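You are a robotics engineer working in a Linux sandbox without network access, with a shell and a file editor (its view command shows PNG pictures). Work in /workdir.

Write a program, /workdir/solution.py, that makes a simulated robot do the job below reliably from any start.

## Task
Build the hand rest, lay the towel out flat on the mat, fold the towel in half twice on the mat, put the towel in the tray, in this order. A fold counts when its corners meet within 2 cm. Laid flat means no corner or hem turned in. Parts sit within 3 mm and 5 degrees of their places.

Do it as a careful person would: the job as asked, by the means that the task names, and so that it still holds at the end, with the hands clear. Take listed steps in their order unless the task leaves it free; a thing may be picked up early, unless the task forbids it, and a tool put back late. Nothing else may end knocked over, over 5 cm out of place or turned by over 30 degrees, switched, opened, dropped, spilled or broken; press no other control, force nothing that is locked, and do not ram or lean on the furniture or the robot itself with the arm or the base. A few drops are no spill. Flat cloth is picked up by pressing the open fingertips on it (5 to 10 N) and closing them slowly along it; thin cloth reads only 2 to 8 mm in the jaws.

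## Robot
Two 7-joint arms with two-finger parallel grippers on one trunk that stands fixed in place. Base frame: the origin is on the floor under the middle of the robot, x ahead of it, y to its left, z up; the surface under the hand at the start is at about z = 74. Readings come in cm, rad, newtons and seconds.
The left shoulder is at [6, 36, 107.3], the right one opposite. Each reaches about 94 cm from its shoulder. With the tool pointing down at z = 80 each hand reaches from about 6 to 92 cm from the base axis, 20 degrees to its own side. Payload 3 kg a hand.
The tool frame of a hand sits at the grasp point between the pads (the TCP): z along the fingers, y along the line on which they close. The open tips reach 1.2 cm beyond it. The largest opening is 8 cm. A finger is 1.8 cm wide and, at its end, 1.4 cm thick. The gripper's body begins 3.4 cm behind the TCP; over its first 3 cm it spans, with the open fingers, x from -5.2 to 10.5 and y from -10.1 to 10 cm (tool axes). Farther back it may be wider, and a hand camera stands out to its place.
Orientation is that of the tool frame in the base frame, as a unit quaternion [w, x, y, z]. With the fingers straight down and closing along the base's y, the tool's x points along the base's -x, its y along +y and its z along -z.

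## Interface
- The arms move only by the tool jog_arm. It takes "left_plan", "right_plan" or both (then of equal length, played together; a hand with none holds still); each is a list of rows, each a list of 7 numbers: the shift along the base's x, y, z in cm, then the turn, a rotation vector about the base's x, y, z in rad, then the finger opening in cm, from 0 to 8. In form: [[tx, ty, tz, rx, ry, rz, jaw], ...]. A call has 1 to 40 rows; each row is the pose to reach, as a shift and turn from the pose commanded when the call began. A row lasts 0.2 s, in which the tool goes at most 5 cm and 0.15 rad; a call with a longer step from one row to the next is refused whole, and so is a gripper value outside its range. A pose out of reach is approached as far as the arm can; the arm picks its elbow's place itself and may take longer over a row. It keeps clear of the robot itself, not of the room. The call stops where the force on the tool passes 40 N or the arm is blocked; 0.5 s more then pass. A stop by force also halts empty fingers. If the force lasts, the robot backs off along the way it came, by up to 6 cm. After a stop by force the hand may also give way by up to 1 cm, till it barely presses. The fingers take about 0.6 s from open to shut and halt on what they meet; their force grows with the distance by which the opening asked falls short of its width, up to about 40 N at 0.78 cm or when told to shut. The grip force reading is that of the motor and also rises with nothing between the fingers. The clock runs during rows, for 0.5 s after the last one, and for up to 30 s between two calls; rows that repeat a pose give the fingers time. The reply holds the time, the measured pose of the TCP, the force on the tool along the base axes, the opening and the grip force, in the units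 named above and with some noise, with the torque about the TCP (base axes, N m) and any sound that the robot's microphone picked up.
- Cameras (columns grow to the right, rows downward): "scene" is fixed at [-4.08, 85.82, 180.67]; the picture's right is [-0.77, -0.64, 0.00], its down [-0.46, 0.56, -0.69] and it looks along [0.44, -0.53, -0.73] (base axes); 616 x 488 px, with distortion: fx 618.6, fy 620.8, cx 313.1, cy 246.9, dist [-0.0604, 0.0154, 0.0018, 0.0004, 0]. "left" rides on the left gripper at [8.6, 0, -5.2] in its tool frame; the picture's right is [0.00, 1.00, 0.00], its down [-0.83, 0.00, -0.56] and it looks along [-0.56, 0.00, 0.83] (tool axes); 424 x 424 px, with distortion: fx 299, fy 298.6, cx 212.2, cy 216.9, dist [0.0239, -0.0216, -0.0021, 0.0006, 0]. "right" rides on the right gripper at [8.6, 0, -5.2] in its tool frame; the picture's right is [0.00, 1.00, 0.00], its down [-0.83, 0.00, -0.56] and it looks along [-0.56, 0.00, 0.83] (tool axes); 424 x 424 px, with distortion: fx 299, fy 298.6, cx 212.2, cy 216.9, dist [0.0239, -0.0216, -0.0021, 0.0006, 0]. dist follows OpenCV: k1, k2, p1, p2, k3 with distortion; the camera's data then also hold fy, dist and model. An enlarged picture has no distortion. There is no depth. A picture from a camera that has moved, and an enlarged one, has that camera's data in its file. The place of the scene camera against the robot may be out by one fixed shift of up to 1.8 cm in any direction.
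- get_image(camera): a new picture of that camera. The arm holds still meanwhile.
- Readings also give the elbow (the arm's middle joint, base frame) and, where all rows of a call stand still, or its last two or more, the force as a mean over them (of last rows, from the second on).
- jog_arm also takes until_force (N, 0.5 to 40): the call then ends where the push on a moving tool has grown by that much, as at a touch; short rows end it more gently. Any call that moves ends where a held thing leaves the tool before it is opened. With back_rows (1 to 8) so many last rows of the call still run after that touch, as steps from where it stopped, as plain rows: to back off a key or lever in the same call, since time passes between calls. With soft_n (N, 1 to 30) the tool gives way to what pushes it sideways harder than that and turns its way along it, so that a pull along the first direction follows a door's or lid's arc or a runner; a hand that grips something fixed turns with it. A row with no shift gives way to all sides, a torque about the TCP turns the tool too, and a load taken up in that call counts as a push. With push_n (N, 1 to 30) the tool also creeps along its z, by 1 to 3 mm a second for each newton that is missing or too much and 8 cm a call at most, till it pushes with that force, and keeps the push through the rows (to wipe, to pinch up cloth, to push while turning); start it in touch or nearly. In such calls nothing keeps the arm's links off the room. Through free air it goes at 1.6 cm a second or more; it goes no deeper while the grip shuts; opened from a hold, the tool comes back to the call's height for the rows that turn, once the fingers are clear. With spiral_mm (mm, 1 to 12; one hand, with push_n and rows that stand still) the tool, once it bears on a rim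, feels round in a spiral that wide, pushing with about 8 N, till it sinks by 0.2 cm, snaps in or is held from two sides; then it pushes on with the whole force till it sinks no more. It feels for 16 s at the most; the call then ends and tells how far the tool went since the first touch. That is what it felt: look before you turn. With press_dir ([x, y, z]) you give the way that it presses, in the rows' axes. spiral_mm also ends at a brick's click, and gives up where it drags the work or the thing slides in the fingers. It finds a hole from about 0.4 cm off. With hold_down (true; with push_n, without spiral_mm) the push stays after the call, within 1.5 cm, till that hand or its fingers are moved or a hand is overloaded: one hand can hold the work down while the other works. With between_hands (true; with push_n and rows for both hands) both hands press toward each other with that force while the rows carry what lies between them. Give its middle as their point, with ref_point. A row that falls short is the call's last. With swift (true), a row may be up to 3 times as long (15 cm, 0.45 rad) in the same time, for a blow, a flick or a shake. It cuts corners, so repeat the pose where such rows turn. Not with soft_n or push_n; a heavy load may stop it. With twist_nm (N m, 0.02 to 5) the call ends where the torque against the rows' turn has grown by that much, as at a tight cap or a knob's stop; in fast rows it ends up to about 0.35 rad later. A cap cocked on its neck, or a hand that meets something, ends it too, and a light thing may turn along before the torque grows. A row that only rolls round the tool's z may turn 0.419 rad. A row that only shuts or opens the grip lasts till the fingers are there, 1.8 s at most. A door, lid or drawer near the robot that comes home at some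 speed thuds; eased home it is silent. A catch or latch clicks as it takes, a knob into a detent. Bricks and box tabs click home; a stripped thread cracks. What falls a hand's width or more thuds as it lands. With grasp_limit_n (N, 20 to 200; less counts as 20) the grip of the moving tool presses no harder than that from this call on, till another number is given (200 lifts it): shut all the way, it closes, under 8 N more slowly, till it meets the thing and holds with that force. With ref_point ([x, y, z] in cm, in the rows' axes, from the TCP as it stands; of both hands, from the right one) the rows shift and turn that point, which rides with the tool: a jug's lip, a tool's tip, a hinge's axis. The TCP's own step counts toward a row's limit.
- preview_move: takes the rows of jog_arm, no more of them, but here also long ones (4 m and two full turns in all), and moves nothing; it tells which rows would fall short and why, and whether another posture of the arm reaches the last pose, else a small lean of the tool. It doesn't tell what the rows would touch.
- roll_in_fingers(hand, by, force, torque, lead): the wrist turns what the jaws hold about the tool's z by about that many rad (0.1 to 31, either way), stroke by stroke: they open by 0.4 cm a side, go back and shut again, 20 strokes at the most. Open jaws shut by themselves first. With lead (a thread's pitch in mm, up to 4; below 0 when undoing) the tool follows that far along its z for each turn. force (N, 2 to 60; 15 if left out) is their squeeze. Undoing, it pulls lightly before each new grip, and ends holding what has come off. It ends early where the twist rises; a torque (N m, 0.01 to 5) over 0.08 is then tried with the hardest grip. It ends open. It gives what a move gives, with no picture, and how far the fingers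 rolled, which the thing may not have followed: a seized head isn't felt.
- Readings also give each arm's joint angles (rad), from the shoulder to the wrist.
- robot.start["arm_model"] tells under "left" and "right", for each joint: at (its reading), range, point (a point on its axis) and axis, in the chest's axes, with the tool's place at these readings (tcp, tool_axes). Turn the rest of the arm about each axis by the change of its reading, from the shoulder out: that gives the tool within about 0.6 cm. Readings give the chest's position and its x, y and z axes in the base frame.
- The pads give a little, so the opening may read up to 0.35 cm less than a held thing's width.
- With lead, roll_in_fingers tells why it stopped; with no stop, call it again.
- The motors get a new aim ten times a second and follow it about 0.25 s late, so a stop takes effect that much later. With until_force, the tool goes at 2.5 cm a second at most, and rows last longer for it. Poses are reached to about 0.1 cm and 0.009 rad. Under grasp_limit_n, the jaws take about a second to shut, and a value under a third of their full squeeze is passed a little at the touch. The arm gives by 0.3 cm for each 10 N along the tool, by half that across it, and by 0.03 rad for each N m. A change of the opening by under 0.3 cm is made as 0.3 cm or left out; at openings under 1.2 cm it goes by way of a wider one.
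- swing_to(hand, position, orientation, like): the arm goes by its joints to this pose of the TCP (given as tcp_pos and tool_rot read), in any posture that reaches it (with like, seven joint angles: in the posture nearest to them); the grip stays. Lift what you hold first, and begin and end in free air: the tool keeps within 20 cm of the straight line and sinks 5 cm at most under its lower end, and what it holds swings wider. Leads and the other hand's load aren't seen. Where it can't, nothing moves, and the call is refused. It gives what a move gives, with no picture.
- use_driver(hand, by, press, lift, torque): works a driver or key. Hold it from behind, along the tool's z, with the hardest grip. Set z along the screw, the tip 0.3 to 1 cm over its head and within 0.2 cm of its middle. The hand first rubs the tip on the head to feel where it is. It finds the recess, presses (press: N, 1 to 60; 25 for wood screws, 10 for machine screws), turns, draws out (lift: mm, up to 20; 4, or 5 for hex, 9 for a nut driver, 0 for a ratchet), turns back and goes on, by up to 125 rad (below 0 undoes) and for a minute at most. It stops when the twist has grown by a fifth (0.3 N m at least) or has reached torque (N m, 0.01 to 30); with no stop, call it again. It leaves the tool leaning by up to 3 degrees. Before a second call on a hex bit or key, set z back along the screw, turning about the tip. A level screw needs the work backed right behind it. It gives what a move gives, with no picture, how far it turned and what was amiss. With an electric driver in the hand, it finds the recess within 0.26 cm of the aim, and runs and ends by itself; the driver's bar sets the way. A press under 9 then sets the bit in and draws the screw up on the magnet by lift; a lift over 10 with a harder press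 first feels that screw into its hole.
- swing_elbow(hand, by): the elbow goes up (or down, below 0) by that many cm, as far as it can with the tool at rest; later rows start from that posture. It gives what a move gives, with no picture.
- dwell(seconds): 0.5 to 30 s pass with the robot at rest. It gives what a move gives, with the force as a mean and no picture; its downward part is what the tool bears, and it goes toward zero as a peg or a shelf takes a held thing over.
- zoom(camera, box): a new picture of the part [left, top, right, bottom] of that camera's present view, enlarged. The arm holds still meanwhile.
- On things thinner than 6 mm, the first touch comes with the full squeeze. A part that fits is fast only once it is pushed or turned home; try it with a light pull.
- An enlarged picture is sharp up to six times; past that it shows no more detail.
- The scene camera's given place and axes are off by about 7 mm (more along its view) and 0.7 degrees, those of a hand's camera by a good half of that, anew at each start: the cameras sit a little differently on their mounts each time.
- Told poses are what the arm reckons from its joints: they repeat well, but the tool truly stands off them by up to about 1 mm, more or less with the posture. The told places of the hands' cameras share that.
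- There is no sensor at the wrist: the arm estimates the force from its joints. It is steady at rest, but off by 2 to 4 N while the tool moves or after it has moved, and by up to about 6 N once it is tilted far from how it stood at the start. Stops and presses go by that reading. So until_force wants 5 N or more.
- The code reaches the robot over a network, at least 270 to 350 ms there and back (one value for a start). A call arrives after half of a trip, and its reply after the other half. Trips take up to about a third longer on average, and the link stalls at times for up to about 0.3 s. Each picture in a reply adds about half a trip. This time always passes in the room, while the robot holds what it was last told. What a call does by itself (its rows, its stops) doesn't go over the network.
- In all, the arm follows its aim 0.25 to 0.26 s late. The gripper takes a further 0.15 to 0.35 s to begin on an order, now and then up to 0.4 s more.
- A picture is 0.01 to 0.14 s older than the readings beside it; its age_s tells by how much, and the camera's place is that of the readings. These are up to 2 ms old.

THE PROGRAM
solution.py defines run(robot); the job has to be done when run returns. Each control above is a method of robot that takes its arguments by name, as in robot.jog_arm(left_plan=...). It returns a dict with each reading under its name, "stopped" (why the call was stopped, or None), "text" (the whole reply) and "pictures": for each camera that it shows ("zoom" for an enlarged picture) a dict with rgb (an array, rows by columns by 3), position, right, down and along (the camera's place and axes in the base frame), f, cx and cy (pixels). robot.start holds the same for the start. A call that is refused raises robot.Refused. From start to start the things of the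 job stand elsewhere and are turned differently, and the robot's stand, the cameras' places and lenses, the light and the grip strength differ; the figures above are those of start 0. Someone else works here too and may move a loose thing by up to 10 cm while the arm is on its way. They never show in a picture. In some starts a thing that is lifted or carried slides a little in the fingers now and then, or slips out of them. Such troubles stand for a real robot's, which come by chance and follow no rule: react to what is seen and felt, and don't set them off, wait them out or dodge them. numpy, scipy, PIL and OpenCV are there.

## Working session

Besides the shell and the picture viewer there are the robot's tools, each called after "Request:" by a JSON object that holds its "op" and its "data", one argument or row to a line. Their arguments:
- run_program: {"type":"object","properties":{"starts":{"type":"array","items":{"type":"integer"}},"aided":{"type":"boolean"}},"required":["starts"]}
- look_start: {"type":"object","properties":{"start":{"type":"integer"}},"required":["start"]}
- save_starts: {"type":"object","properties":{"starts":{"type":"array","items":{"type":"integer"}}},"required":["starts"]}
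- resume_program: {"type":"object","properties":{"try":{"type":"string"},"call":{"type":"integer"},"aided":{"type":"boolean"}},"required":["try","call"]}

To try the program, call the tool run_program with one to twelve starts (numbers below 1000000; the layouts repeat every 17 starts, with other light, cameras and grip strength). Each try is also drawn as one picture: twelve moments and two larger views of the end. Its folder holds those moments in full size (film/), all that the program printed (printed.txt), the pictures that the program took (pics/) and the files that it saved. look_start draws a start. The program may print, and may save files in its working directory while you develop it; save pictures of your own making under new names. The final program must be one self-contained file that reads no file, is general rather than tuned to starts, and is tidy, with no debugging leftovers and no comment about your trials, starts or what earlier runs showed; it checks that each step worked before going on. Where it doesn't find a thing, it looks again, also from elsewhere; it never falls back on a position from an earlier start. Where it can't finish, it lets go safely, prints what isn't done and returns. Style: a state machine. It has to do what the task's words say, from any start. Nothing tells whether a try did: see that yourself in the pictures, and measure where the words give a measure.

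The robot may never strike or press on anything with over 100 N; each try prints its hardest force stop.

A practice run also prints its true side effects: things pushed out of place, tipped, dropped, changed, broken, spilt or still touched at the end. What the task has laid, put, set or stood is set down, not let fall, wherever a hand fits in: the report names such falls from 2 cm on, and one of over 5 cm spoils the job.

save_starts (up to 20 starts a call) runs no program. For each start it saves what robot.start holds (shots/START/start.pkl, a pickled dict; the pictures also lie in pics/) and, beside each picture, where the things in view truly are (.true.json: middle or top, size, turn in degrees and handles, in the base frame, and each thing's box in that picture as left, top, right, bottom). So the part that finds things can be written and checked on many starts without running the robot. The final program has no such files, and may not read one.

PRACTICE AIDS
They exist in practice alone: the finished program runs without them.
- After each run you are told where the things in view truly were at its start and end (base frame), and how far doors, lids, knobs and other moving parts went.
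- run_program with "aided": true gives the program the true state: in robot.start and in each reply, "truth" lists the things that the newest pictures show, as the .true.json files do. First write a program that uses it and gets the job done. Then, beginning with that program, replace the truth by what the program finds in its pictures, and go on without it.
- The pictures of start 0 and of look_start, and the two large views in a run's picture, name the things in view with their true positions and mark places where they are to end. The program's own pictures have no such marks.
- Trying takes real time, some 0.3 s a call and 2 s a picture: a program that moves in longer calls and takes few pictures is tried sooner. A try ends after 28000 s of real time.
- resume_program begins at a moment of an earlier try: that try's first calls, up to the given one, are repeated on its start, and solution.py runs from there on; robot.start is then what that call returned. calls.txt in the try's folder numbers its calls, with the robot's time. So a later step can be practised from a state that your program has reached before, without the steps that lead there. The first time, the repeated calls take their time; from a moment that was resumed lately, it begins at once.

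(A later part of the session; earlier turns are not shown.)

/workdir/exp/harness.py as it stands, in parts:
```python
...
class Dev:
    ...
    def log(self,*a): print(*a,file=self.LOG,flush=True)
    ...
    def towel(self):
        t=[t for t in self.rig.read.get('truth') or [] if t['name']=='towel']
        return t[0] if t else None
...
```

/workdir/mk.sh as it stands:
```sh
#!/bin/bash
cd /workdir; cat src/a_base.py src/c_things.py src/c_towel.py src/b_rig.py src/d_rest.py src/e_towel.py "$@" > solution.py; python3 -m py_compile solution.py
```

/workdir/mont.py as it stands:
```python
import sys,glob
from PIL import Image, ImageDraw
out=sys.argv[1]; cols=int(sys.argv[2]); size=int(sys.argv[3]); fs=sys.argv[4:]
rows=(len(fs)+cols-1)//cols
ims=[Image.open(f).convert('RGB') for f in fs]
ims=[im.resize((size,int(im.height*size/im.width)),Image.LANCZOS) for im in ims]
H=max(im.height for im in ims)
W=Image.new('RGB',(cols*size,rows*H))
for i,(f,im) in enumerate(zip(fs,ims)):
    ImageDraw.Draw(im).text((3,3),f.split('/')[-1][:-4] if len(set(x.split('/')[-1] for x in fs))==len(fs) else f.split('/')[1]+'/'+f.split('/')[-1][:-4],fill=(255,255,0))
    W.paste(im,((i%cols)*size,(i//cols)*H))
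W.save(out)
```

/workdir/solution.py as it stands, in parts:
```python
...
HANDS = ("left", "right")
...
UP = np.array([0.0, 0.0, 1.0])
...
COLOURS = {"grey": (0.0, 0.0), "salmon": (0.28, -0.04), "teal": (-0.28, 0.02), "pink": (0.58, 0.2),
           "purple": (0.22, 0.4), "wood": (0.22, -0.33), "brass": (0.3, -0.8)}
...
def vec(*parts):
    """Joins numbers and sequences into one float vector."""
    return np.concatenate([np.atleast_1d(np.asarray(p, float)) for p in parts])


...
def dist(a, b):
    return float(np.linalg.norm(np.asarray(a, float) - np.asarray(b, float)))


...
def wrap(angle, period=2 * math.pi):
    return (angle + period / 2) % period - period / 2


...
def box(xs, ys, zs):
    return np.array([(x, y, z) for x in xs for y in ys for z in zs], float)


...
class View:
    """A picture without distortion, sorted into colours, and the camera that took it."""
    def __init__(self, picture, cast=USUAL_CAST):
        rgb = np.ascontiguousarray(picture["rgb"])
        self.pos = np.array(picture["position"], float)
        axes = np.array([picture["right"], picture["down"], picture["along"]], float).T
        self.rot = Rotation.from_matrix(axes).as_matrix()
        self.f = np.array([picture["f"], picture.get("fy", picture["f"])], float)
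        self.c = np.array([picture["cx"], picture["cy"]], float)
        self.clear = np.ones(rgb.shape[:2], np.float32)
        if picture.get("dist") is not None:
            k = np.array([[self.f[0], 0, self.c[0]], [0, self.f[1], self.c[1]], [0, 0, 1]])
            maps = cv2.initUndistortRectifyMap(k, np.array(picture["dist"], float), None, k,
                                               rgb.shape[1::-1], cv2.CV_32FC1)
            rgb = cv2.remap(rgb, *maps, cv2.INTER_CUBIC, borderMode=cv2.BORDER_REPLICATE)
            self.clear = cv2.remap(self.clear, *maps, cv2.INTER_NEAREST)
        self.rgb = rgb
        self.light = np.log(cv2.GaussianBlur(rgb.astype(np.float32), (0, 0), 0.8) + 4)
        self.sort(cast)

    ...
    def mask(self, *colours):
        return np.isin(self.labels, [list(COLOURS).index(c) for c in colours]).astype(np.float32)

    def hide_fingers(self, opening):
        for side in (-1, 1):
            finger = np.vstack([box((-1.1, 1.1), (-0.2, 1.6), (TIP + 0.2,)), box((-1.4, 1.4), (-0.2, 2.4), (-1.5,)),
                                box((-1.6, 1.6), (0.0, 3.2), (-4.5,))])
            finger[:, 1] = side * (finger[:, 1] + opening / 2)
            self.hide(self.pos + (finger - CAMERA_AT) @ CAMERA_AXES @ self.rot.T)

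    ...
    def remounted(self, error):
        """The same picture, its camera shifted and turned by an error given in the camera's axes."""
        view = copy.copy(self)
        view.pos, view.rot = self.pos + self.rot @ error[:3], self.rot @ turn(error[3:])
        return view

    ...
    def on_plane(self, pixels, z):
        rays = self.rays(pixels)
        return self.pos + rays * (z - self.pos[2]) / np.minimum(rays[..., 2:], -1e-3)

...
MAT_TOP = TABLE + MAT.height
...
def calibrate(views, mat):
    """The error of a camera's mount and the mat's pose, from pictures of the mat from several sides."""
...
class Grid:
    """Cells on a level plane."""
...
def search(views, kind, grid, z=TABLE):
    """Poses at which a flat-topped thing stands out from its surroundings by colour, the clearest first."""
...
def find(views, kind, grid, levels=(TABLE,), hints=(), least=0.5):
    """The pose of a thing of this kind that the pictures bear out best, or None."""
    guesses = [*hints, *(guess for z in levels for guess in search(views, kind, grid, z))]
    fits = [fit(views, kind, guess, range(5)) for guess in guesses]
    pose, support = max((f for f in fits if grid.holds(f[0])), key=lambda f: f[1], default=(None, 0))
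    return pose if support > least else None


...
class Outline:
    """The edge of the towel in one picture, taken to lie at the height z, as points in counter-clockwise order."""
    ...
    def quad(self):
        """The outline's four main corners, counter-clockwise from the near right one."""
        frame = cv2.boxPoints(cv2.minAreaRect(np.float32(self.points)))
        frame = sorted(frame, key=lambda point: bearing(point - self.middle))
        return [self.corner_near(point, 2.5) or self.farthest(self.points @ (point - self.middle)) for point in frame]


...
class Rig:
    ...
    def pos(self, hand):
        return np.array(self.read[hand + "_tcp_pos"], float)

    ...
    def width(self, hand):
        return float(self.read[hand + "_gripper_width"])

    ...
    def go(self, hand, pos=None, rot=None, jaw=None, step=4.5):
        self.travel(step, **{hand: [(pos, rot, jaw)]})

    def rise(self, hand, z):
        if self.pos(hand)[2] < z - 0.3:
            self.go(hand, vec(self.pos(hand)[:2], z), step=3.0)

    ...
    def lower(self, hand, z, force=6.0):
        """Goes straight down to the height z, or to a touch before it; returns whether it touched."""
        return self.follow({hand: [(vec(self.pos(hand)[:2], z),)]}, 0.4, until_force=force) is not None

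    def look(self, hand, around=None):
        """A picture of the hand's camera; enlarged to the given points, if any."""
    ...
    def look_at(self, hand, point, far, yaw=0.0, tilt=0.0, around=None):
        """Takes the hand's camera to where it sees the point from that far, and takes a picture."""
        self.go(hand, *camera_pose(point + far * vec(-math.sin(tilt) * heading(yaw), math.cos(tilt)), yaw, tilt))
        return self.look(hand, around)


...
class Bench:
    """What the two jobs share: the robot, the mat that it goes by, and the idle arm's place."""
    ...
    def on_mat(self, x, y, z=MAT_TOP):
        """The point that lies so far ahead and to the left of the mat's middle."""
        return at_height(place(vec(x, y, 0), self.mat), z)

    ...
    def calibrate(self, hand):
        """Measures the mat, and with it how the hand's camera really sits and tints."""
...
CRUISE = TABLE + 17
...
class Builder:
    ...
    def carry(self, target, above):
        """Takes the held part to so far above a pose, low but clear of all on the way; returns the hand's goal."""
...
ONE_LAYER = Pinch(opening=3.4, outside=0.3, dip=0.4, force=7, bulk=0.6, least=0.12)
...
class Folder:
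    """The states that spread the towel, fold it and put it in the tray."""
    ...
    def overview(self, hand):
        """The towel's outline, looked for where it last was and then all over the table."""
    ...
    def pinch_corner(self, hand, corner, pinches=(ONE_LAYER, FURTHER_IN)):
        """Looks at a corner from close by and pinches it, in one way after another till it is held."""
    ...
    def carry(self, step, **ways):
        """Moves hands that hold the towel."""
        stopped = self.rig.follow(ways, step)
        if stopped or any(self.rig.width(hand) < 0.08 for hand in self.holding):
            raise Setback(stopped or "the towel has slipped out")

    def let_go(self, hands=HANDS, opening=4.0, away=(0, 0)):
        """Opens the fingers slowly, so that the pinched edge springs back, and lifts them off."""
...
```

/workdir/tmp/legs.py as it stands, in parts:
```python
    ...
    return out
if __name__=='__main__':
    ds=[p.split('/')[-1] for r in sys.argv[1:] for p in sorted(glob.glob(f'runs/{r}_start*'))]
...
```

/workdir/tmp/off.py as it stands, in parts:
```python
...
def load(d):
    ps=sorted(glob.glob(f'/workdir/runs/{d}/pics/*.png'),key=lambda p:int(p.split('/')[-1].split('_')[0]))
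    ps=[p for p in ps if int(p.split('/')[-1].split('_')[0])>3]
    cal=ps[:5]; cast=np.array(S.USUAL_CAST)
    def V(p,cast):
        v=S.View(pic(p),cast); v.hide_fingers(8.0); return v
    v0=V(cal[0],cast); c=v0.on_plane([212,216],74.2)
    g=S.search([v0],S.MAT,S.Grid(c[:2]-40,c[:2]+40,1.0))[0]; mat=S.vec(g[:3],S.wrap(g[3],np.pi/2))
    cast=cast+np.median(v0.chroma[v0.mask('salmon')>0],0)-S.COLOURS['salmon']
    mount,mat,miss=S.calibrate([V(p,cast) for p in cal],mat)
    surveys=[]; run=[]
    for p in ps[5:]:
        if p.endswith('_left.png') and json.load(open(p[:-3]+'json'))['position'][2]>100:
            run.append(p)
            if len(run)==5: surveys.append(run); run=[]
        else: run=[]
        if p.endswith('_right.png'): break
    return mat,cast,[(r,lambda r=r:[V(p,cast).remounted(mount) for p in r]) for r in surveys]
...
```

View /workdir/tmp/b.png

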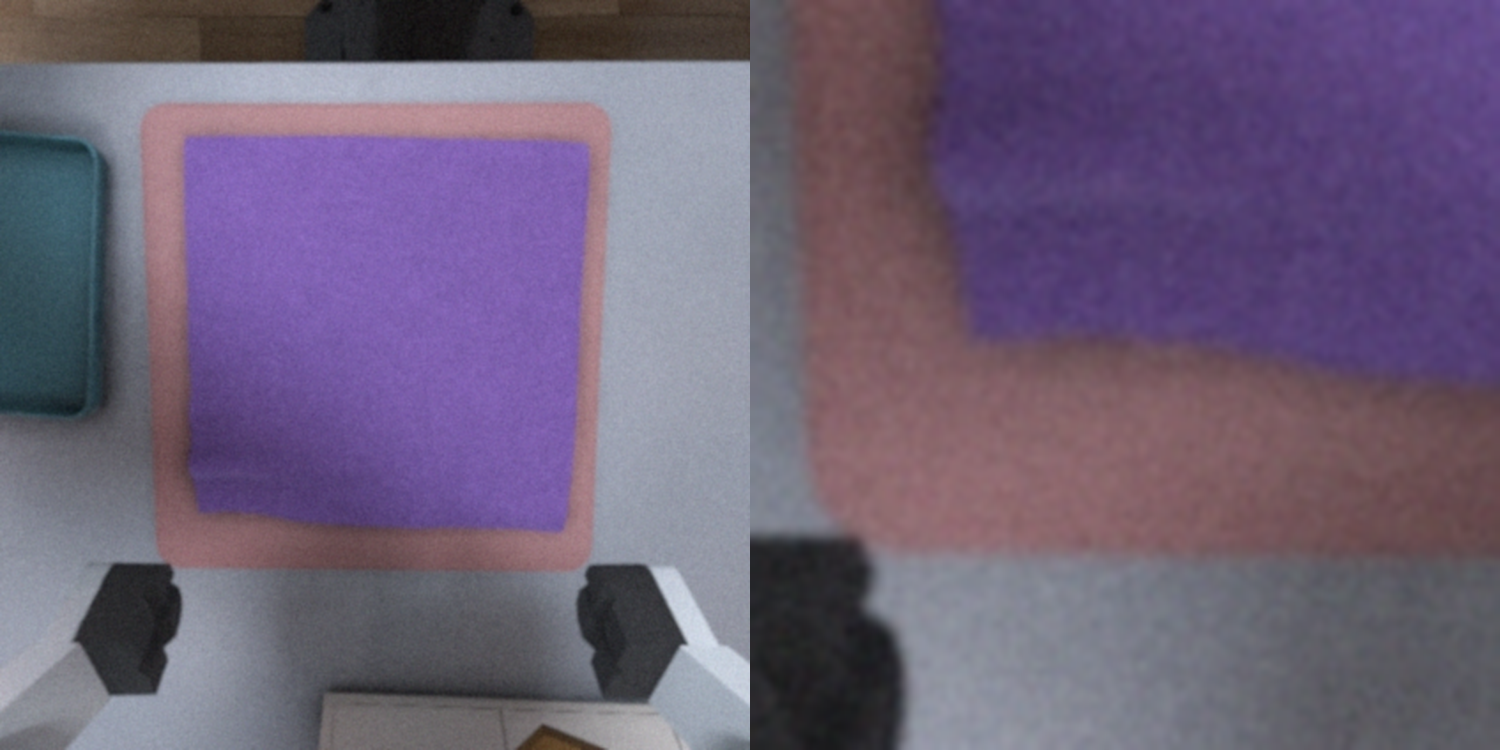

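```bash
cd /workdir; cd runs/052_start132; ls film; cd ../..; python3 mont.py tmp/a.png 4 390 runs/052_start132/pics/020_left.png runs/052_start132/pics/023_left.png runs/052_start132/pics/033_zoom.png runs/052_start132/pics/039_left.png runs/052_start132/pics/057_left.png runs/052_start132/pics/060_left.png runs/052_start132/pics/070_zoom.png runs/052_start132/pics/076_left.png; awk 'NR>130 && NR<=330' runs/052_start132/calls.txt | awk '{printf "%s:%s:%s ", $1,$2,substr($4,1,2)}'; echo; ls runs/052_start132/pics | grep png | sort -n | sed -n 30,100p | tr '\n' ' '
```

```text
00_0s.png
01_35s.png
02_87s.png
03_134s.png
04_210s.png
05_298s.png
06_466s.png
07_642s.png
08_800s.png
09_940s.png
10_1170s.png
11_1334s.png
131:275.9:jo 132:276.2:ge 133:279.0:jo 134:279.2:ge 135:282.4:jo 136:282.7:ge 137:286.4:jo 138:286.7:ge 139:288.6:jo 140:288.9:ge 141:297.6:jo 142:297.9:zo 143:302.0:jo 144:302.3:zo 145:304.5:jo 146:306.0:jo 147:307.0:jo 148:308.8:jo 149:309.1:ge 150:311.3:jo 151:315.2:jo 152:320.6:sw 153:321.6:sw 154:325.4:jo 155:325.7:ge 156:329.2:jo 157:329.5:ge 158:331.8:jo 159:332.1:ge 160:335.9:jo 161:336.2:ge 162:338.3:jo 163:338.6:ge 164:345.8:jo 165:346.1:zo 166:350.3:jo 167:350.6:zo 168:353.3:jo 169:354.7:jo 170:355.0:ge 171:357.8:jo 172:359.7:jo 173:365.9:jo 174:367.0:jo 175:368.0:jo 176:369.0:jo 177:371.4:jo 178:376.2:jo 179:377.6:jo 180:379.0:jo 181:380.6:jo 182:385.9:jo 183:393.3:sw 184:397.0:jo 185:397.3:ge 186:400.1:jo 187:400.4:ge 188:402.9:jo 189:403.2:ge 190:407.0:jo 191:407.3:ge 192:410.0:jo 193:410.3:ge 194:414.2:jo 195:414.5:zo 196:418.7:jo 197:419.0:zo 198:421.2:jo 199:422.6:jo 200:423.7:jo 201:424.0:ge 202:427.0:jo 203:429.0:jo 204:437.0:jo 205:438.0:jo 206:439.0:jo 207:440.3:jo 208:457.5:jo 209:458.7:jo 210:466.5:jo 211:467.8:jo 212:469.2:jo 213:470.6:jo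 214:472.4:jo 215:476.0:jo 216:481.3:sw 217:482.4:sw 218:485.5:jo 219:485.8:ge 220:488.6:jo 221:488.9:ge 222:491.2:jo 223:491.5:ge 224:495.3:jo 225:495.6:ge 226:497.5:jo 227:497.8:ge 228:502.0:jo 229:502.3:zo 230:506.5:jo 231:506.8:zo 232:509.1:jo 233:510.5:jo 234:511.5:jo 235:512.7:jo 236:513.0:ge 237:515.8:jo 238:517.7:jo 239:525.5:jo 240:526.5:jo 241:527.5:jo 242:528.5:jo 243:530.4:jo 244:531.8:jo 245:533.1:jo 246:534.6:jo 247:540.1:jo 248:545.3:sw 249:548.4:jo 250:548.7:ge 251:551.4:jo 252:551.7:ge 253:554.1:jo 254:554.4:ge 255:558.3:jo 256:558.6:ge 257:560.7:jo 258:561.0:ge 259:564.9:jo 260:566.9:sw 261:570.5:jo 262:570.8:ge 263:573.4:jo 264:573.7:ge 265:575.8:jo 266:576.1:ge 267:580.3:jo 268:580.5:ge 269:582.7:jo 270:583.0:ge 271:587.3:jo 272:590.4:jo 273:590.7:ge 274:593.5:jo 275:596.8:jo 276:597.0:ge 277:601.1:jo 278:604.5:jo 279:604.8:ge 280:606.8:jo 281:610.0:jo 282:613.7:jo 283:614.7:jo 284:615.9:jo 285:623.5:jo 286:630.9:jo 287:634.1:jo 288:634.4:ge 289:636.5:jo 290:636.8:ge 291:638.7:jo 292:642.0:jo 293:645.6:jo 294:646.6:jo 295:647.8:jo 296:653.9:jo 297:656.1:jo 298:662.5:jo 299:666.2:jo 300:667.6:jo 301:670.2:jo 302:671.6:jo 303:676.2:jo 304:680.1:jo 305:680.4:ge 306:684.6:jo 307:688.0:jo 308:688.4:ge 309:690.3:jo 310:693.3:jo 311:696.5:jo 312:697.5:jo 313:699.0:jo 314:700.5:jo 315:701.7:jo 316:705.3:jo 317:705.5:ge 318:707.5:jo 319:710.7:jo 320:713.9:jo 321:714.9:jo 322:716.1:jo 323:721.7:jo 324:723.4:jo 325:729.0:jo 326:732.6:jo 327:734.0:jo 328:737.2:jo 329:738.5:jo 330:740.9:jo 
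100_left.png 103_zoom.png 105_zoom.png 107_zoom.png 111_left.png 126_left.png 128_left.png 131_left.png 133_left.png 135_left.png 138_zoom.png 140_zoom.png 142_zoom.png 148_left.png 161_left.png 163_left.png 166_left.png 168_left.png 170_left.png 173_zoom.png 175_zoom.png 180_left.png 187_left.png 189_left.png 192_left.png 194_left.png 196_left.png 198_zoom.png 201_zoom.png 204_left.png 221_left.png 223_left.png 225_left.png 227_left.png 229_left.png 232_zoom.png 234_zoom.png 238_left.png 258_left.png 260_left.png 263_left.png 265_left.png 267_left.png 269_zoom.png 271_zoom.png 276_left.png 292_left.png 294_left.png 296_left.png 298_left.png 300_left.png 304_right.png 306_right.png 309_right.png 311_right.png 313_right.png 316_right.png 319_right.png 322_right.png 332_left.png 334_left.png 351_right.png 354_left.png 363_right.png 378_right.png 381_left.png 390_right.png 408_right.png 428_right.png 431_zoom.png 434_zoom.png 
```

View /workdir/tmp/a.png

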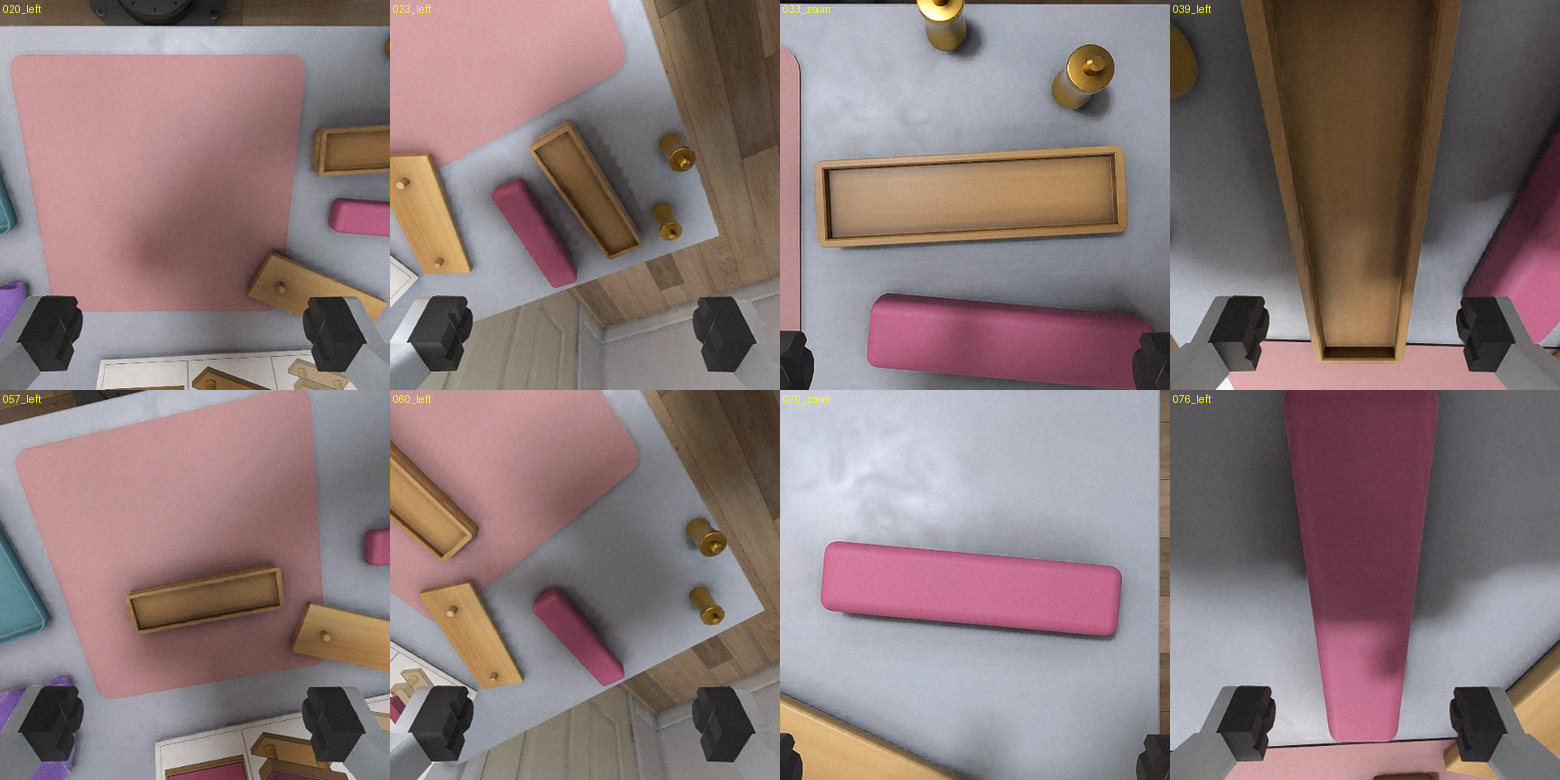

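```bash
cd /workdir
cat exp/harness.py; cat exp/t_all.py; ls exp; ls runs | sed 's/_start.*//' | uniq -c | tail -12; cat src/c_towel.py
```

```text
import json,time
class Dev:
    def __init__(self,rig):
        np.set_printoptions(precision=2,suppress=True,linewidth=250)
        self.LOG=open('log.txt','w'); self.n=0; self.rig=rig; self.shots=[]; self.t0=time.time(); self.state=''
        call=rig.call
        def counted(name,**k):
            r=call(name,**k); self.n+=1
            if r.get('stopped') and 'as much as was asked' not in r['stopped']: self.log('   STOP',self.n,r['stopped'][:110])
            for line in r.get('text','').split('\n'):
                if 'out of reach' in line: self.log('   SHORT',self.n,line[:4],line[55:200])
            if name in('get_image','zoom'):
                h=k['camera']
                self.shots.append(dict(n=self.n,state=self.state,hand=h,width=rig.width(h) if h in HANDS else 0,mount=list(rig.mount.get(h,np.zeros(6))),cast=[float(x) for x in rig.cast.get(h,USUAL_CAST)],truth=r.get('truth'),read={k:v for k,v in rig.read.items() if 'tcp_pos' in k or 'tool_rot' in k or 'width' in k}))
                json.dump(self.shots,open('shots.json','w'))
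            return r
        rig.call=counted
    def log(self,*a): print(*a,file=self.LOG,flush=True)
    def note(self,tag,kind,pose,x):
        tr=''; rig=self.rig
        if kind is not None and tag!='grip' and rig.read.get('truth'):
            ts=[t for t in rig.read['truth'] if 'centre' in t and t['name'].endswith('foot' if kind is FRAME else kind.name.split()[-1])]
            if ts:
                t=min(ts,key=lambda t:dist(t['centre'][:2],pose[:2]))
                tr=f"err {pose[:3]-vec(t['centre'][:2],t['foot_top_z'][0])} {math.degrees(wrap(pose[3]-math.radians(t['yaw']),math.pi))*(kind is not LEG):.1f} tilt {t['tilt']}"
        self.log(' ',self.n,tag,kind.name if kind else '',pose,x if not isinstance(x,float) else round(x,2),tr)
    def towel(self):
        t=[t for t in self.rig.read.get('truth') or [] if t['name']=='towel']
        return t[0] if t else None
    def tnote(self,tag,thing,pose,x):
        t=self.towel(); own=np.array(t['own_corners']) if t else None
        def err(c): return round(float(np.linalg.norm(c.view.on_plane(c.view.project(own),74.63)[:,:2]-c.tip,axis=1).min()),1) if t else None
        if tag=='outline':
            q=thing.quad()
            self.log(' ',self.n,'outline area',round(thing.area),'open',t and t['lies_open'],'len',x and round(x,1),'sides',sides(q),
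                ' '.join(f"(d{c.doubt:.1f} e{err(c)}"+(f" r{dist(c.tip,pose):.0f})" if pose is not None else ")") for c in thing.corners[:5]))
            if t and (t['lies_open']>0.9 or 'check' in self.state): self.log('      own',own.tolist())
            if t and self.state=='look_over' and t['lies_open']>0.9:
                r=own[:,:2]-own[:,:2].mean(0); self.ids=[int(np.argmax(r@w)) for w in ((-1,1),(1,1),(1,-1),(-1,-1))]
        elif tag=='stack':
            f=lambda p:'(%.1f %.1f)'%(p[0],p[1])
            if not t: return self.log(' ',self.n,'stack',self.state[6:],x[0],x[1],'way',f(pose),'seen %.1f'%x[2])
            o=own[self.ids][:,:2]
            if self.state=='check_once': o=o[:2] if x[0]=='left' else o[:1:-1]
            msg=' '.join(f((p-o[0])@thing.axes.T) for p in o[1:])+' max %.1f'%max(dist(a,b) for a in o for b in o)
            self.log(' ',self.n,'stack',self.state[6:],x[0][0],x[1],msg,'seen %.1f'%x[2],'way',f(pose@thing.axes.T),'err',f((thing.top-o[-1])@thing.axes.T))
        elif tag=='piled': self.log(' ',self.n,'piled %.1f'%x,t and 'true %.1f'%(own[:,2].max()-pose))
        elif tag=='corner':
            e=(pose-own)[np.argmin(np.linalg.norm(own-pose,axis=1))] if t else None
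            self.log(' ',self.n,'corner',x,pose,'doubt',round(thing.doubt,1),'err',e)
        else: self.note(tag,thing,pose if pose is not None else '',x)
V={}
def drive(D,job,state,limit,steps):
    rig=D.rig; trace=[]; bad=0
    while state and bad<limit and steps:
        steps-=1; D.state=getattr(state,'func',state).__name__
        D.log(D.state,D.n,rig.read['time_s'],'q3',*[rig.read[h+'_joint angles'][2] for h in HANDS]); trace.append(''.join(w[0] for w in D.state.split('_')) if '_' in D.state else D.state[:2])
        try: state=state()
        except Setback as e:
            D.log('SETBACK',D.n,e); state=job.recover; bad+=1
    D.log('END',state and 'UNFINISHED',D.n,round(rig.read['time_s']),' '.join(trace) if isinstance(job,Folder) else '')
def run(robot):
    bench=Bench(robot); rig=bench.rig; D=Dev(rig); b=Builder(bench); b.note=D.note
    k=int(abs(robot.start['left_tcp_pos'][0])*100)
    V.update(firm=(35,100)[k%2]); D.log('VAR',V)
    drive(D,b,b.begin,6,40)
    f=Folder(bench); f.note=D.tnote
    drive(D,f,f.begin,10,60)
    f.recover()
d1.py
e1.py
e10.py
e11.py
e12.py
e2.py
e3.py
e4.py
e5.py
e6.py
e7.py
e8.py
e9.py
f2.py
f3.py
g0.py
g1.py
h0.py
h1.py
h2.py
h3.py
h4.py
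h5.py
harness.py
k0.py
k1.py
p1.py
p2.py
r0.py
rig0.py
t_all.py
t_rest.py
t_stow.py
t_survey.py
      1 041
      1 042
      1 043
     12 044
     12 045
      1 046
      1 047
      1 048
     12 049
      1 050
     12 051
     12 052
# ---------------------------------------------------------------- seeing the towel

TOWEL = 29.5
LAYER = 0.43


@dataclass(eq=False)
class Corner:
    """A pointed place of the towel's outline. The less its doubt, the likelier it is one of the towel's own."""
    tip: np.ndarray
    inward: np.ndarray
    angle: float
    blunt: float
    rough: float
    creased: float
    view: View

    @property
    def doubt(self):
        return math.hypot((self.angle - 1.5) / 0.3, self.blunt / 0.4, self.rough / 0.08, self.creased / 0.06)


def straight_line(points):
    """The middle of some points, their direction from the first to the last, and their scatter about it."""
    middle = points.mean(0)
    _, spread, axes = np.linalg.svd(points - middle, full_matrices=False)
    return middle, axes[0] * np.sign(axes[0] @ (points[-1] - points[0])), spread[1] / math.sqrt(len(points))


class Outline:
    """The edge of the towel in one picture, taken to lie at the height z, as points in counter-clockwise order."""

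    STEP = 0.2

    def __init__(self, view, middle, radius, z=MAT_TOP + LAYER):
        grid = Grid(middle[:2] - radius, middle[:2] + radius, 0.12)
        self.view, self.z = view, z
        cover = view.sample(at_height(grid.xy, z), "purple")
        cloth = cv2.GaussianBlur(np.nan_to_num(cover), (0, 0), 1.0) > 0.5
        contours = cv2.findContours(np.uint8(cloth), cv2.RETR_EXTERNAL, cv2.CHAIN_APPROX_NONE)[0]
        cells = max(contours, key=cv2.contourArea, default=np.zeros((1, 1, 2), np.int32))
        self.area = cv2.contourArea(cells) * grid.cell ** 2
        if self.area < 8:
            raise Setback("the towel is not to be seen")
        cells = cells[:, 0, ::-1]
        points = ndimage.gaussian_filter1d(grid.xy[tuple(cells.T)], 1.0, axis=0, mode="wrap")
        hidden = ndimage.binary_dilation(np.isnan(cover), iterations=3, border_value=1)[tuple(cells.T)]
        run = np.cumsum(np.linalg.norm(points - np.roll(points, 1, 0), axis=1))
        along = np.arange(0, run[-1], self.STEP)
        self.points = np.stack([np.interp(along, run, c, period=run[-1]) for c in points.T], -1)
        self.hidden = np.interp(along, run, hidden, period=run[-1]) > 0
        moments = cv2.moments(np.float32(self.points))
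        self.middle = np.array([moments["m10"], moments["m01"]]) / moments["m00"]
        self.corners = self.find_corners()

    def depth(self, point):
        """How far inside the outline a point lies."""
        return cv2.pointPolygonTest(np.float32(self.points), (float(point[0]), float(point[1])), True)

    def span(self, point):
        """How far from a point the towel reaches."""
        return float(np.linalg.norm(self.points - point, axis=1).max())

    def find_corners(self):
        span = int(2.0 / self.STEP)
        ahead, behind = (unit(np.roll(self.points, k, 0) - self.points) for k in (-span, span))
        angles = np.arctan2((across(ahead.T).T * behind).sum(1), (ahead * behind).sum(1)) % (2 * math.pi)
        sharpest = (angles == ndimage.minimum_filter1d(angles, 2 * span - 1, mode="wrap")) & (angles < 2.3)
        seen = ~ndimage.maximum_filter1d(self.hidden, 2 * span + 1, mode="wrap")
        return sorted((self.corner_at(k) for k in np.flatnonzero(sharpest & seen)), key=lambda corner: corner.doubt)

    def corner_at(self, index):
        steps = np.arange(int(0.7 / self.STEP), int(3.6 / self.STEP))
        (one, first, scatter), (two, second, other) = (
            straight_line(self.points.take(index + way * steps, 0, mode="wrap")) for way in (1, -1))
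        meeting = one + first * np.linalg.lstsq(np.c_[first, -second], two - one, rcond=1e-3)[0][0]
        inward = unit(across(first - second))
        near = self.points.take(index + np.arange(-5, 6), 0, mode="wrap")
        tip = near[np.argmin(near @ inward)]
        weights = box(np.arange(0.6, 3.6, 0.25), np.arange(0.6, 3.6, 0.25), (1,))
        wedge = at_height(meeting + weights[:, :2] @ [first, second], self.z)
        light = np.nan_to_num(self.view.pick(self.view.light.mean(2), self.view.project(wedge)))
        creased = float(np.std(light - weights @ np.linalg.lstsq(weights, light, rcond=None)[0]))
        return Corner(tip, inward, math.acos(np.clip(first @ second, -1, 1)), dist(tip, meeting),
                      max(scatter, other), creased, self.view)

    def corner_near(self, point, reach):
        return min((c for c in self.corners if dist(c.tip, point[:2]) < reach),
                   key=lambda c: dist(c.tip, point[:2]), default=None)

    def farthest(self, distances):
        """The corner, sharp or not, at the point for which the given number is greatest."""
        return self.corner_at(int(np.argmax(np.where(self.hidden, -np.inf, distances))))

    def tip_near(self, corner):
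        """The same tip as a corner seen in another picture; None if no edge runs there."""
        gaps = np.linalg.norm(self.points - corner.tip, axis=1)
        if gaps[~self.hidden].min(initial=9) > 2.5:
            return None
        outward = np.where(gaps < 2.5, -self.points @ corner.inward, -np.inf)
        return self.corner_near(corner.tip, 2.0) or self.farthest(outward)

    def stray(self, start, end):
        """How far the outline strays from the straight line between two points."""
        return max(abs(self.depth(point)) for point in np.linspace(start, end, 20))

    def quad(self):
        """The outline's four main corners, counter-clockwise from the near right one."""
        frame = cv2.boxPoints(cv2.minAreaRect(np.float32(self.points)))
        frame = sorted(frame, key=lambda point: bearing(point - self.middle))
        return [self.corner_near(point, 2.5) or self.farthest(self.points @ (point - self.middle)) for point in frame]


def sides(corners):
    """The lengths of the right, far, left and near side."""
    return np.array([dist(a.tip, b.tip) for a, b in zip(corners, corners[1:] + corners[:1])])


def lies_flat(outline):
    """Whether the outline is the whole square, with no corner or hem turned in."""
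    corners = outline.quad()
    return (outline.area > 0.95 * TOWEL ** 2 and sides(corners).min() > TOWEL - 1.2
            and all(abs(c.angle - math.pi / 2) < 0.3 and c.blunt < 0.7 for c in corners)
            and all(outline.stray(a.tip, b.tip) < 1.1 for a, b in zip(corners, corners[1:] + corners[:1])))


def has_sides(outline, deep, wide):
    """Whether the outline is roughly that of the towel folded to a size."""
    return np.abs(sides(outline.quad()) - (deep, wide, deep, wide)).max() < 3.0


class Stack:
    """A corner of the folded towel from above: the top layer's own corner, and the tips that stick out from under it.

    Its axes run along the two edges, into the towel."""

    STEP = 0.05
    STEPS = np.arange(-1.5, 8.0, STEP)

    def __init__(self, outline, axes):
        self.axes = axes
        local = outline.points @ axes.T
        self.tips = [outline.points[np.argmin(local @ way)] for way in ((1, 0.4), (1, 1), (0.4, 1))]
        origin = (self.tips @ self.axes.T).min(0)
        cells = origin + np.stack(np.meshgrid(self.STEPS, self.STEPS, indexing="ij"), -1)
        pixels = outline.view.project(at_height(cells @ self.axes, outline.z))
        light = np.nan_to_num(outline.view.pick(outline.view.light.mean(2), pixels))
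        slant, inset = self.innermost_edge(light, 2.2, 6.0)
        other, depth = self.innermost_edge(light.T, inset + 0.8, 4.0)
        self.top = (origin + np.linalg.solve([[1, -other], [-slant, 1]], [depth, inset])) @ self.axes

    def innermost_edge(self, light, start, reach):
        """The slope and offset of the last line of light or shade that runs down a 3 cm strip of rows."""
        steps = self.STEPS
        rows = np.abs(steps - min(start, 4.5) - 1.5) < 1.5
        change = np.abs(ndimage.gaussian_filter(light, (8, 1.5), order=(0, 1)))[rows] / self.STEP
        sharp = (change > max(0.25, 8 * np.median(change[:, steps > 4]))) & (steps < reach)
        offsets = np.where(sharp, steps, 0).max(1)
        slope = float(np.clip(np.median(offsets[30:] - offsets[:-30]) / (30 * self.STEP), -0.25, 0.25))
        return slope, float(np.median(offsets - slope * steps[rows]))

    def spread(self, *covered):
        """How far apart the corners lie, with those that are known to lie out of sight."""
        return max(dist(a, b) for a, b in product([self.top, *self.tips, *covered], repeat=2))
```

```bash
cd /workdir; cat exp/k0.py; echo ------; cat exp/k1.py; python3 - <<'E'
import glob,re,ast,numpy as np
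for d in sorted(glob.glob('runs/04[45]_start*')):
    L=open(d+'/log.txt').read().split('\n'); st=''; seq=[]
    for l in L:
        if l and l[0].islower(): st=l.split()[0]
        if l.strip().startswith('own'): seq.append((st,np.array(ast.literal_eval(l.strip()[4:]))))
    lo=[i for i,s in enumerate(seq) if s[0]=='look_over']
    if not lo: continue
    seq=seq[lo[-1]:]; o=seq[0][1]; r=o[:,:2]-o[:,:2].mean(0); ids=[int(np.argmax(r@w)) for w in ((-1,1),(1,1),(1,-1),(-1,-1))]
    last={}
    for s,o in seq: last[s]=o[ids,2]
    print(d[5:].ljust(12),' | '.join(f"{s[-5:]} "+' '.join('%.1f'%(z-74) for z in zs) for s,zs in last.items()))
E
```

```text
def own(D): return np.array(D.towel()['own_corners'])
def setup(robot,mat,tray):
    bench=Bench(robot); bench.mat=vec(mat,74,0); rig=bench.rig; D=Dev(rig); f=Folder(bench); f.tray=vec(tray[:2],74,tray[2]); f.towel=bench.on_mat(-8,8); f.note=D.tnote
    whole=dict(rgb=np.zeros((424,424,3)),f=299.,cx=212.,cy=216.); robot.start['pictures']=dict(left=whole,right=whole)
    return bench,rig,D,f
class Lab:
    def __init__(s,D,f): s.D=D; s.f=f; s.rig=D.rig; s.rig.look('right'); s.ids=np.argsort(own(D)[:,2]); s.show('start')
    def show(s,tag):
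        s.rig.look('right'); C=s.C=own(s.D)[s.ids]
        print(tag,' '.join('(%.1f %.1f %.1f)'%tuple(p-C[0]) for p in C[1:]),'z0 %.1f'%C[0,2],'max3 %.1f'%max(dist(a,b) for a in C for b in C))
    def side(s):
        rig=s.rig; p=s.C[0]; rig.rise('right',CRUISE); rig.go('right',jaw=8.0)
        rig.look_at('right',vec(p[:2]+(4,0),76),20,0.9,1.2,vec(p[:2]+(3,-2),76.5)+box((-5,5),(-5,5),(-3,4)))
    def near(s):
        rig=s.rig; p=s.C[0]; rig.rise('right',CRUISE); rig.go('right',jaw=8.0)
        rig.look_at('right',vec(p[:2]+(0,-4),76),20,0.0,1.15,vec(p[:2]+(0,-4),76.5)+box((0,),(-7,7),(-3,4)))
    def crimp(s,edge,inward,pinch,hold=0.0,shut=0.0,lift=0.0,hand='right'):
        rig,inward3=s.rig,vec(inward,0); _,inward,yaw=s.f.aim(hand,edge,inward,pinch)
        inner=vec(edge[:2],MAT_TOP+pinch.dip)+inward3*(pinch.opening-pinch.outside)
        def pose(o):
            o=max(o,pinch.bulk); roll=leaning(-inward,min(0.3,math.asin(pinch.dip/(o+1.4))))
            return inner+roll@(UP*TIP-inward3*o/2),roll@tool_rot(yaw)
        pos,rot=pose(pinch.opening); rig.rise(hand,pos[2]+11)
        rig.travel(3.0,**{hand:[(pos+UP*11,rot,pinch.opening),(pos+UP*5,)]})
        rig.follow({hand:[(pos-2*UP,rot)]},0.4,until_force=6)
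        for _ in range(5):
            o=min(rig.width(hand),pinch.opening); pos,rot=pose(o)
            steps=[o]*3+list(np.arange(o-0.35,1.19,-0.35))+[shut]*3
            rows=[vec(pose(k)[0]-pos,rotvec(pose(k)[1]@rot.T),k) for k in steps]
            if not rig.jog({hand:rows},push_n=pinch.force,press_dir=[0,0,-1]): break
        w=rig.width(hand),rig.squeeze(hand)
        if hold: rig.call('dwell',seconds=hold)
        rig.follow({hand:[(rig.pos(hand)+UP*lift,)]},1.0)
        s.f.holding[hand]=0; s.f.let_go(HANDS,4.0); return w
------
def run(robot):
    bench,rig,D,f=setup(robot,(53.5,7.4),(49.7,-24.4,-0.07)); L=Lab(D,f)
    w=L.crimp(L.C[3],unit(vec(1,-1)),Pinch(3.0,0.4,0.0,5,0.6,0.1),shut=0.0); L.show(f'diag {w}'); L.near()
    f.nudge(L.C[3,:2]+vec(3,-3.5),L.C[0,:2]+vec(0,0.15)-L.C[3,:2]); rig.rise('right',CRUISE); rig.go('right',jaw=8.0); L.show('nudged'); L.near()
044_start0   _over 0.5 0.9 0.5 0.5 | _once 0.5 1.3 1.5 0.5 | twice 0.5 1.1 1.7 2.3 | towed 0.7 1.3 1.8 2.6
044_start1   _over 0.5 0.5 0.8 0.5 | _once 0.5 1.9 1.5 0.5 | twice 0.5 1.6 1.8 2.8 | towed 0.7 1.6 1.9 3.2
044_start13  _over 0.5 2.1 0.7 0.5 | _once 0.5 1.0 2.2 0.5 | twice 0.5 1.0 1.5 2.7 | towed 0.7 1.2 1.6 3.0
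044_start14  _over 0.6 0.5 0.5 0.5 | _once 0.6 2.0 2.2 0.5 | twice 0.5 1.9 1.6 4.5 | towed 0.9 2.0 1.8 4.8
044_start2   _over 0.5 0.9 0.8 0.7 | _once 0.6 1.1 1.6 0.5 | twice 0.5 1.1 1.6 2.5 | towed 0.8 1.3 1.8 2.5
044_start3   _over 0.5 0.5 0.5 0.5 | _once 0.5 2.1 2.4 0.5 | twice 0.5 1.0 1.5 3.0 | towed 0.7 1.3 1.8 3.3
044_start4   _over 0.5 0.7 0.5 0.5 | _once 0.5 1.4 2.0 0.5 | twice 0.5 1.1 1.2 2.6 | towed 0.7 1.2 1.6 2.8
044_start5   _over 0.6 0.5 0.5 0.5 | _once 0.8 1.3 2.1 0.5 | twice 0.6 1.1 1.5 2.7
044_start6   _over 0.9 0.5 0.5 1.3 | _once 0.7 1.2 1.9 1.0 | twice 0.5 1.0 1.5 2.3 | towed 0.7 1.2 1.7 2.4
044_start7   _over 0.7 0.5 0.8 0.5 | _once 0.7 2.4 1.2 0.5 | twice 0.6 1.6 2.1 3.0 | towed 0.9 1.8 2.3 3.2
044_start8   _over 0.5 0.5 1.0 0.7 | _once 0.5 2.4 1.6 0.5 | twice 0.5 1.2 1.8 2.6 | towed 0.7 1.4 2.0 2.8
044_start9   _over 0.9 0.5 0.5 0.5 | _once 0.6 2.1 1.8 0.5 | twice 0.6 1.1 1.8 3.2 | towed 0.8 1.3 1.9 3.5
045_start17  _over 0.5 0.7 0.6 1.0 | _once 0.5 1.9 1.1 1.0 | twice 0.5 1.1 2.1 2.6 | towed 0.7 1.3 2.1 2.7
045_start18  _over 1.1 0.5 0.7 0.9 | _once 0.8 2.0 1.5 0.8 | twice 0.6 1.1 1.7 2.4 | towed 1.0 1.4 1.9 2.6
045_start19  _over 0.5 1.8 1.7 1.0 | _once 0.5 1.0 1.0 1.0 | twice 0.5 0.9 1.8 2.4 | towed 0.7 1.1 1.8 2.3
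045_start20  _over 0.5 1.6 0.6 1.2 | _once 0.5 1.2 1.9 0.9 | twice 0.5 1.1 1.5 2.1 | towed 0.7 1.3 1.9 2.4
045_start21  _over 0.7 0.5 0.9 0.9 | _once 0.6 1.9 1.5 0.5 | twice 0.6 1.3 1.9 2.9 | towed 0.8 1.5 2.1 3.0
045_start22  _over 0.5 2.3 0.5 1.0 | _once 0.5 1.0 1.5 0.7 | twice 0.5 1.0 1.6 2.1 | towed 0.7 1.1 1.7 2.3
045_start27  _over 0.5 0.8 0.5 0.5 | _once 0.5 1.2 2.4 0.5 | twice 0.5 1.0 1.4 3.0 | towed 0.7 1.3 1.7 3.1
045_start28  _over 0.5 0.6 0.5 0.8 | _once 0.5 2.0 1.2 0.6 | twice 0.5 1.3 1.9 2.3 | towed 0.7 1.4 2.0 2.5
045_start29  _over 0.5 1.1 0.5 0.8 | _once 0.5 1.3 2.2 0.5 | twice 0.5 1.0 1.4 2.6 | towed 0.7 1.3 1.7 2.7
045_start31  _over 0.5 0.5 0.7 0.5 | _once 0.5 2.1 1.8 0.5 | twice 0.5 1.2 1.8 2.7 | towed 0.7 1.3 1.8 2.9
045_start32  _over 0.5 0.7 0.5 0.5 | _once 0.5 1.4 1.9 0.5 | twice 0.5 1.1 1.5 2.5 | towed 0.7 1.2 1.6 2.5
045_start33  _over 0.6 0.5 0.5 0.8 | _once 0.5 2.0 2.1 0.5 | twice 0.5 1.2 1.6 2.7 | towed 0.7 1.3 1.8 2.7
```

```bash
cd /workdir
cat > tmp/prep.py <<'E'
import sys,glob,json,importlib.util,numpy as np
from PIL import Image
spec=importlib.util.spec_from_file_location('S','/workdir/final_v3.py'); S=importlib.util.module_from_spec(spec); sys.modules['S']=S; spec.loader.exec_module(S)
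def pic(p):
    j=json.load(open(p[:-3]+'json')); j['rgb']=np.array(Image.open(p).convert('RGB')); return j
def prep(d):
    num=lambda p:int(p.split('/')[-1].split('_')[0])
    ps=sorted([p for p in glob.glob(f'runs/{d}/pics/*.png') if num(p)>0],key=num)
    calls=[l.split() for l in open(f'runs/{d}/calls.txt')]
    cs=[c for c in calls if c[3] in('get_image','zoom')]
    assert len(cs)==len(ps),(len(cs),len(ps))
    out={}
    def V(p,cast):
        v=S.View(pic(p),cast); v.hide_fingers(8.0); return v
    for hand in S.HANDS:
        cal=[p for p in ps[3:] if p.endswith(hand+'.png')][:5]; cast=np.array(S.USUAL_CAST)
        v0=V(cal[0],cast); c=v0.on_plane([212,216],74.2)
        g=S.search([v0],S.MAT,S.Grid(c[:2]-40,c[:2]+40,1.0))[0]; mat=S.vec(g[:3],S.wrap(g[3],np.pi/2))
        cast=cast+np.median(v0.chroma[v0.mask('salmon')>0],0)-S.COLOURS['salmon']
        mount,mat,miss=S.calibrate([V(p,cast) for p in cal],mat)
        out[hand]=[np.round(mount,4).tolist(),np.round(cast,3).tolist()]
    out['mat']=np.round(mat,3).tolist()
    p=[p for p in ps[3:] if p.endswith('right.png')][5]
    t=S.find([V(p,cast).remounted(mount)],S.TRAY,S.Grid(mat[:2]+(-30,-60),mat[:2]+(30,10),0.5))
    out['tray']=[round(t[0],2),round(t[1],2),74,round(S.wrap(t[3],np.pi/2),3)]
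    for p,c in list(zip(ps,cs))[::-1]:
        j=json.load(open(p[:-3]+'json'))
        if not p.endswith('right.png') or j['position'][2]<112 or j['along'][2]>-0.9: continue
        try: v=V(p,cast); o=S.Outline(v,v.on_plane([212,216],74.6),40)
        except Exception: continue
        if o.area>800: out['call']=int(c[0]); out['time']=float(c[1]); break
    return out
if __name__=='__main__':
    R={d:prep(d) for d in sys.argv[1:]}
    open('exp/states.py','w').write('STATES='+json.dumps(R)+'\n')
    for d,r in R.items(): print(d,r['call'],r['time'],r['mat'],r['tray'])
E
python3 tmp/prep.py 052_start135 052_start133 052_start126 052_start129
cat > exp/m0.py <<'E'
def own(D): return np.array(D.towel()['own_corners'])
def setup(robot):
    st=min(STATES.values(),key=lambda s:abs(s['time']-robot.start['time_s']))
    bench=Bench(robot); bench.mat=vec(st['mat']); bench.mat_measured=True; rig=bench.rig; D=Dev(rig); f=Folder(bench); f.tray=vec(st['tray']); f.towel=bench.on_mat(-1,0); f.note=D.tnote
    for h in HANDS: rig.mount[h],rig.cast[h]=vec(st[h][0]),vec(st[h][1])
    whole=dict(rgb=np.zeros((424,424,3)),f=299.,cx=212.,cy=216.); robot.start['pictures']=dict(left=whole,right=whole)
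    return bench,rig,D,f
def show(D,tag):
    if D.towel() is None: D.rig.look('right')
    C=own(D)[D.ids]
    print(tag,'z',' '.join('%.1f'%(z-74) for z in C[:,2]),*(['xy',' '.join('(%.1f %.1f)'%tuple(p[:2]-C[0,:2]) for p in C[1:]),'max3 %.1f'%max(dist(a,b) for a in C for b in C)] if dist(C[0],C[3])<6 else []))
def side_view(rig,p):
    rig.rise('right',CRUISE); rig.go('right',jaw=8.0)
    rig.look_at('right',vec(p[:2]+(1,1),75.5),20,-0.8,1.15,vec(p[:2]+(1.5,1.5),75.5)+box((-4,4),(-4,4),(-2,3)))
def finish(D,f):
    state=f.look_over
    for _ in range(8):
        D.state=getattr(state,'func',state).__name__; D.log(D.state,D.n)
        if D.state in('lift','unfold','take_pair'): print('->',D.state); return
        name=D.state
        try: state=state()
        except Setback as e: print('setback',e); state=f.recover
        if name.startswith('check') or name=='look_over': show(D,name)
        if state is None: return
E
cat > exp/m1.py <<'E'
def turn_up(f,corner,far,high,press):
    rig=f.rig; f.pinch_corner('right',corner,[ONE_LAYER]); print('pinch',rig.width('right'))
    inward=vec(corner.inward,0); start=rig.pos('right'); low=vec(start[:2],75.75+high)
    f.carry(1.0,right=[(start+0.5*UP+far*0.4*inward,),(low+far*inward,)])
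    rig.look('right')
    if press: rig.lower('right',MAT_TOP,press)
    f.carry(1.0,right=[(start+0.5*UP+far*0.4*inward,),(start,)])
    f.let_go()
def run(robot):
    bench,rig,D,f=setup(robot); D.state='look_over'
    o=f.overview('right'); show(D,'flat'); side_view(rig,o.quad()[0].tip)
    turn_up(f,o.quad()[0],4.0,0.5,8)
    side_view(rig,o.quad()[0].tip); show(D,'turned')
    finish(D,f)
E
./mk.sh exp/harness.py exp/states.py exp/m0.py exp/m1.py
```

```text
052_start135 316 700.6 [53.582, -2.598, 74.0, -0.001] [np.float64(46.37), np.float64(-34.01), 74, np.float64(-0.027)]
052_start133 339 803.4 [53.433, 7.395, 74.0, 0.002] [np.float64(50.41), np.float64(-24.0), 74, np.float64(-0.003)]
052_start126 331 796.6 [53.458, -7.532, 74.0, 0.001] [np.float64(45.63), np.float64(-38.92), 74, np.float64(-0.029)]
052_start129 318 737.9 [53.512, 7.409, 74.0, -0.0] [np.float64(48.2), np.float64(-23.51), 74, np.float64(0.016)]
```

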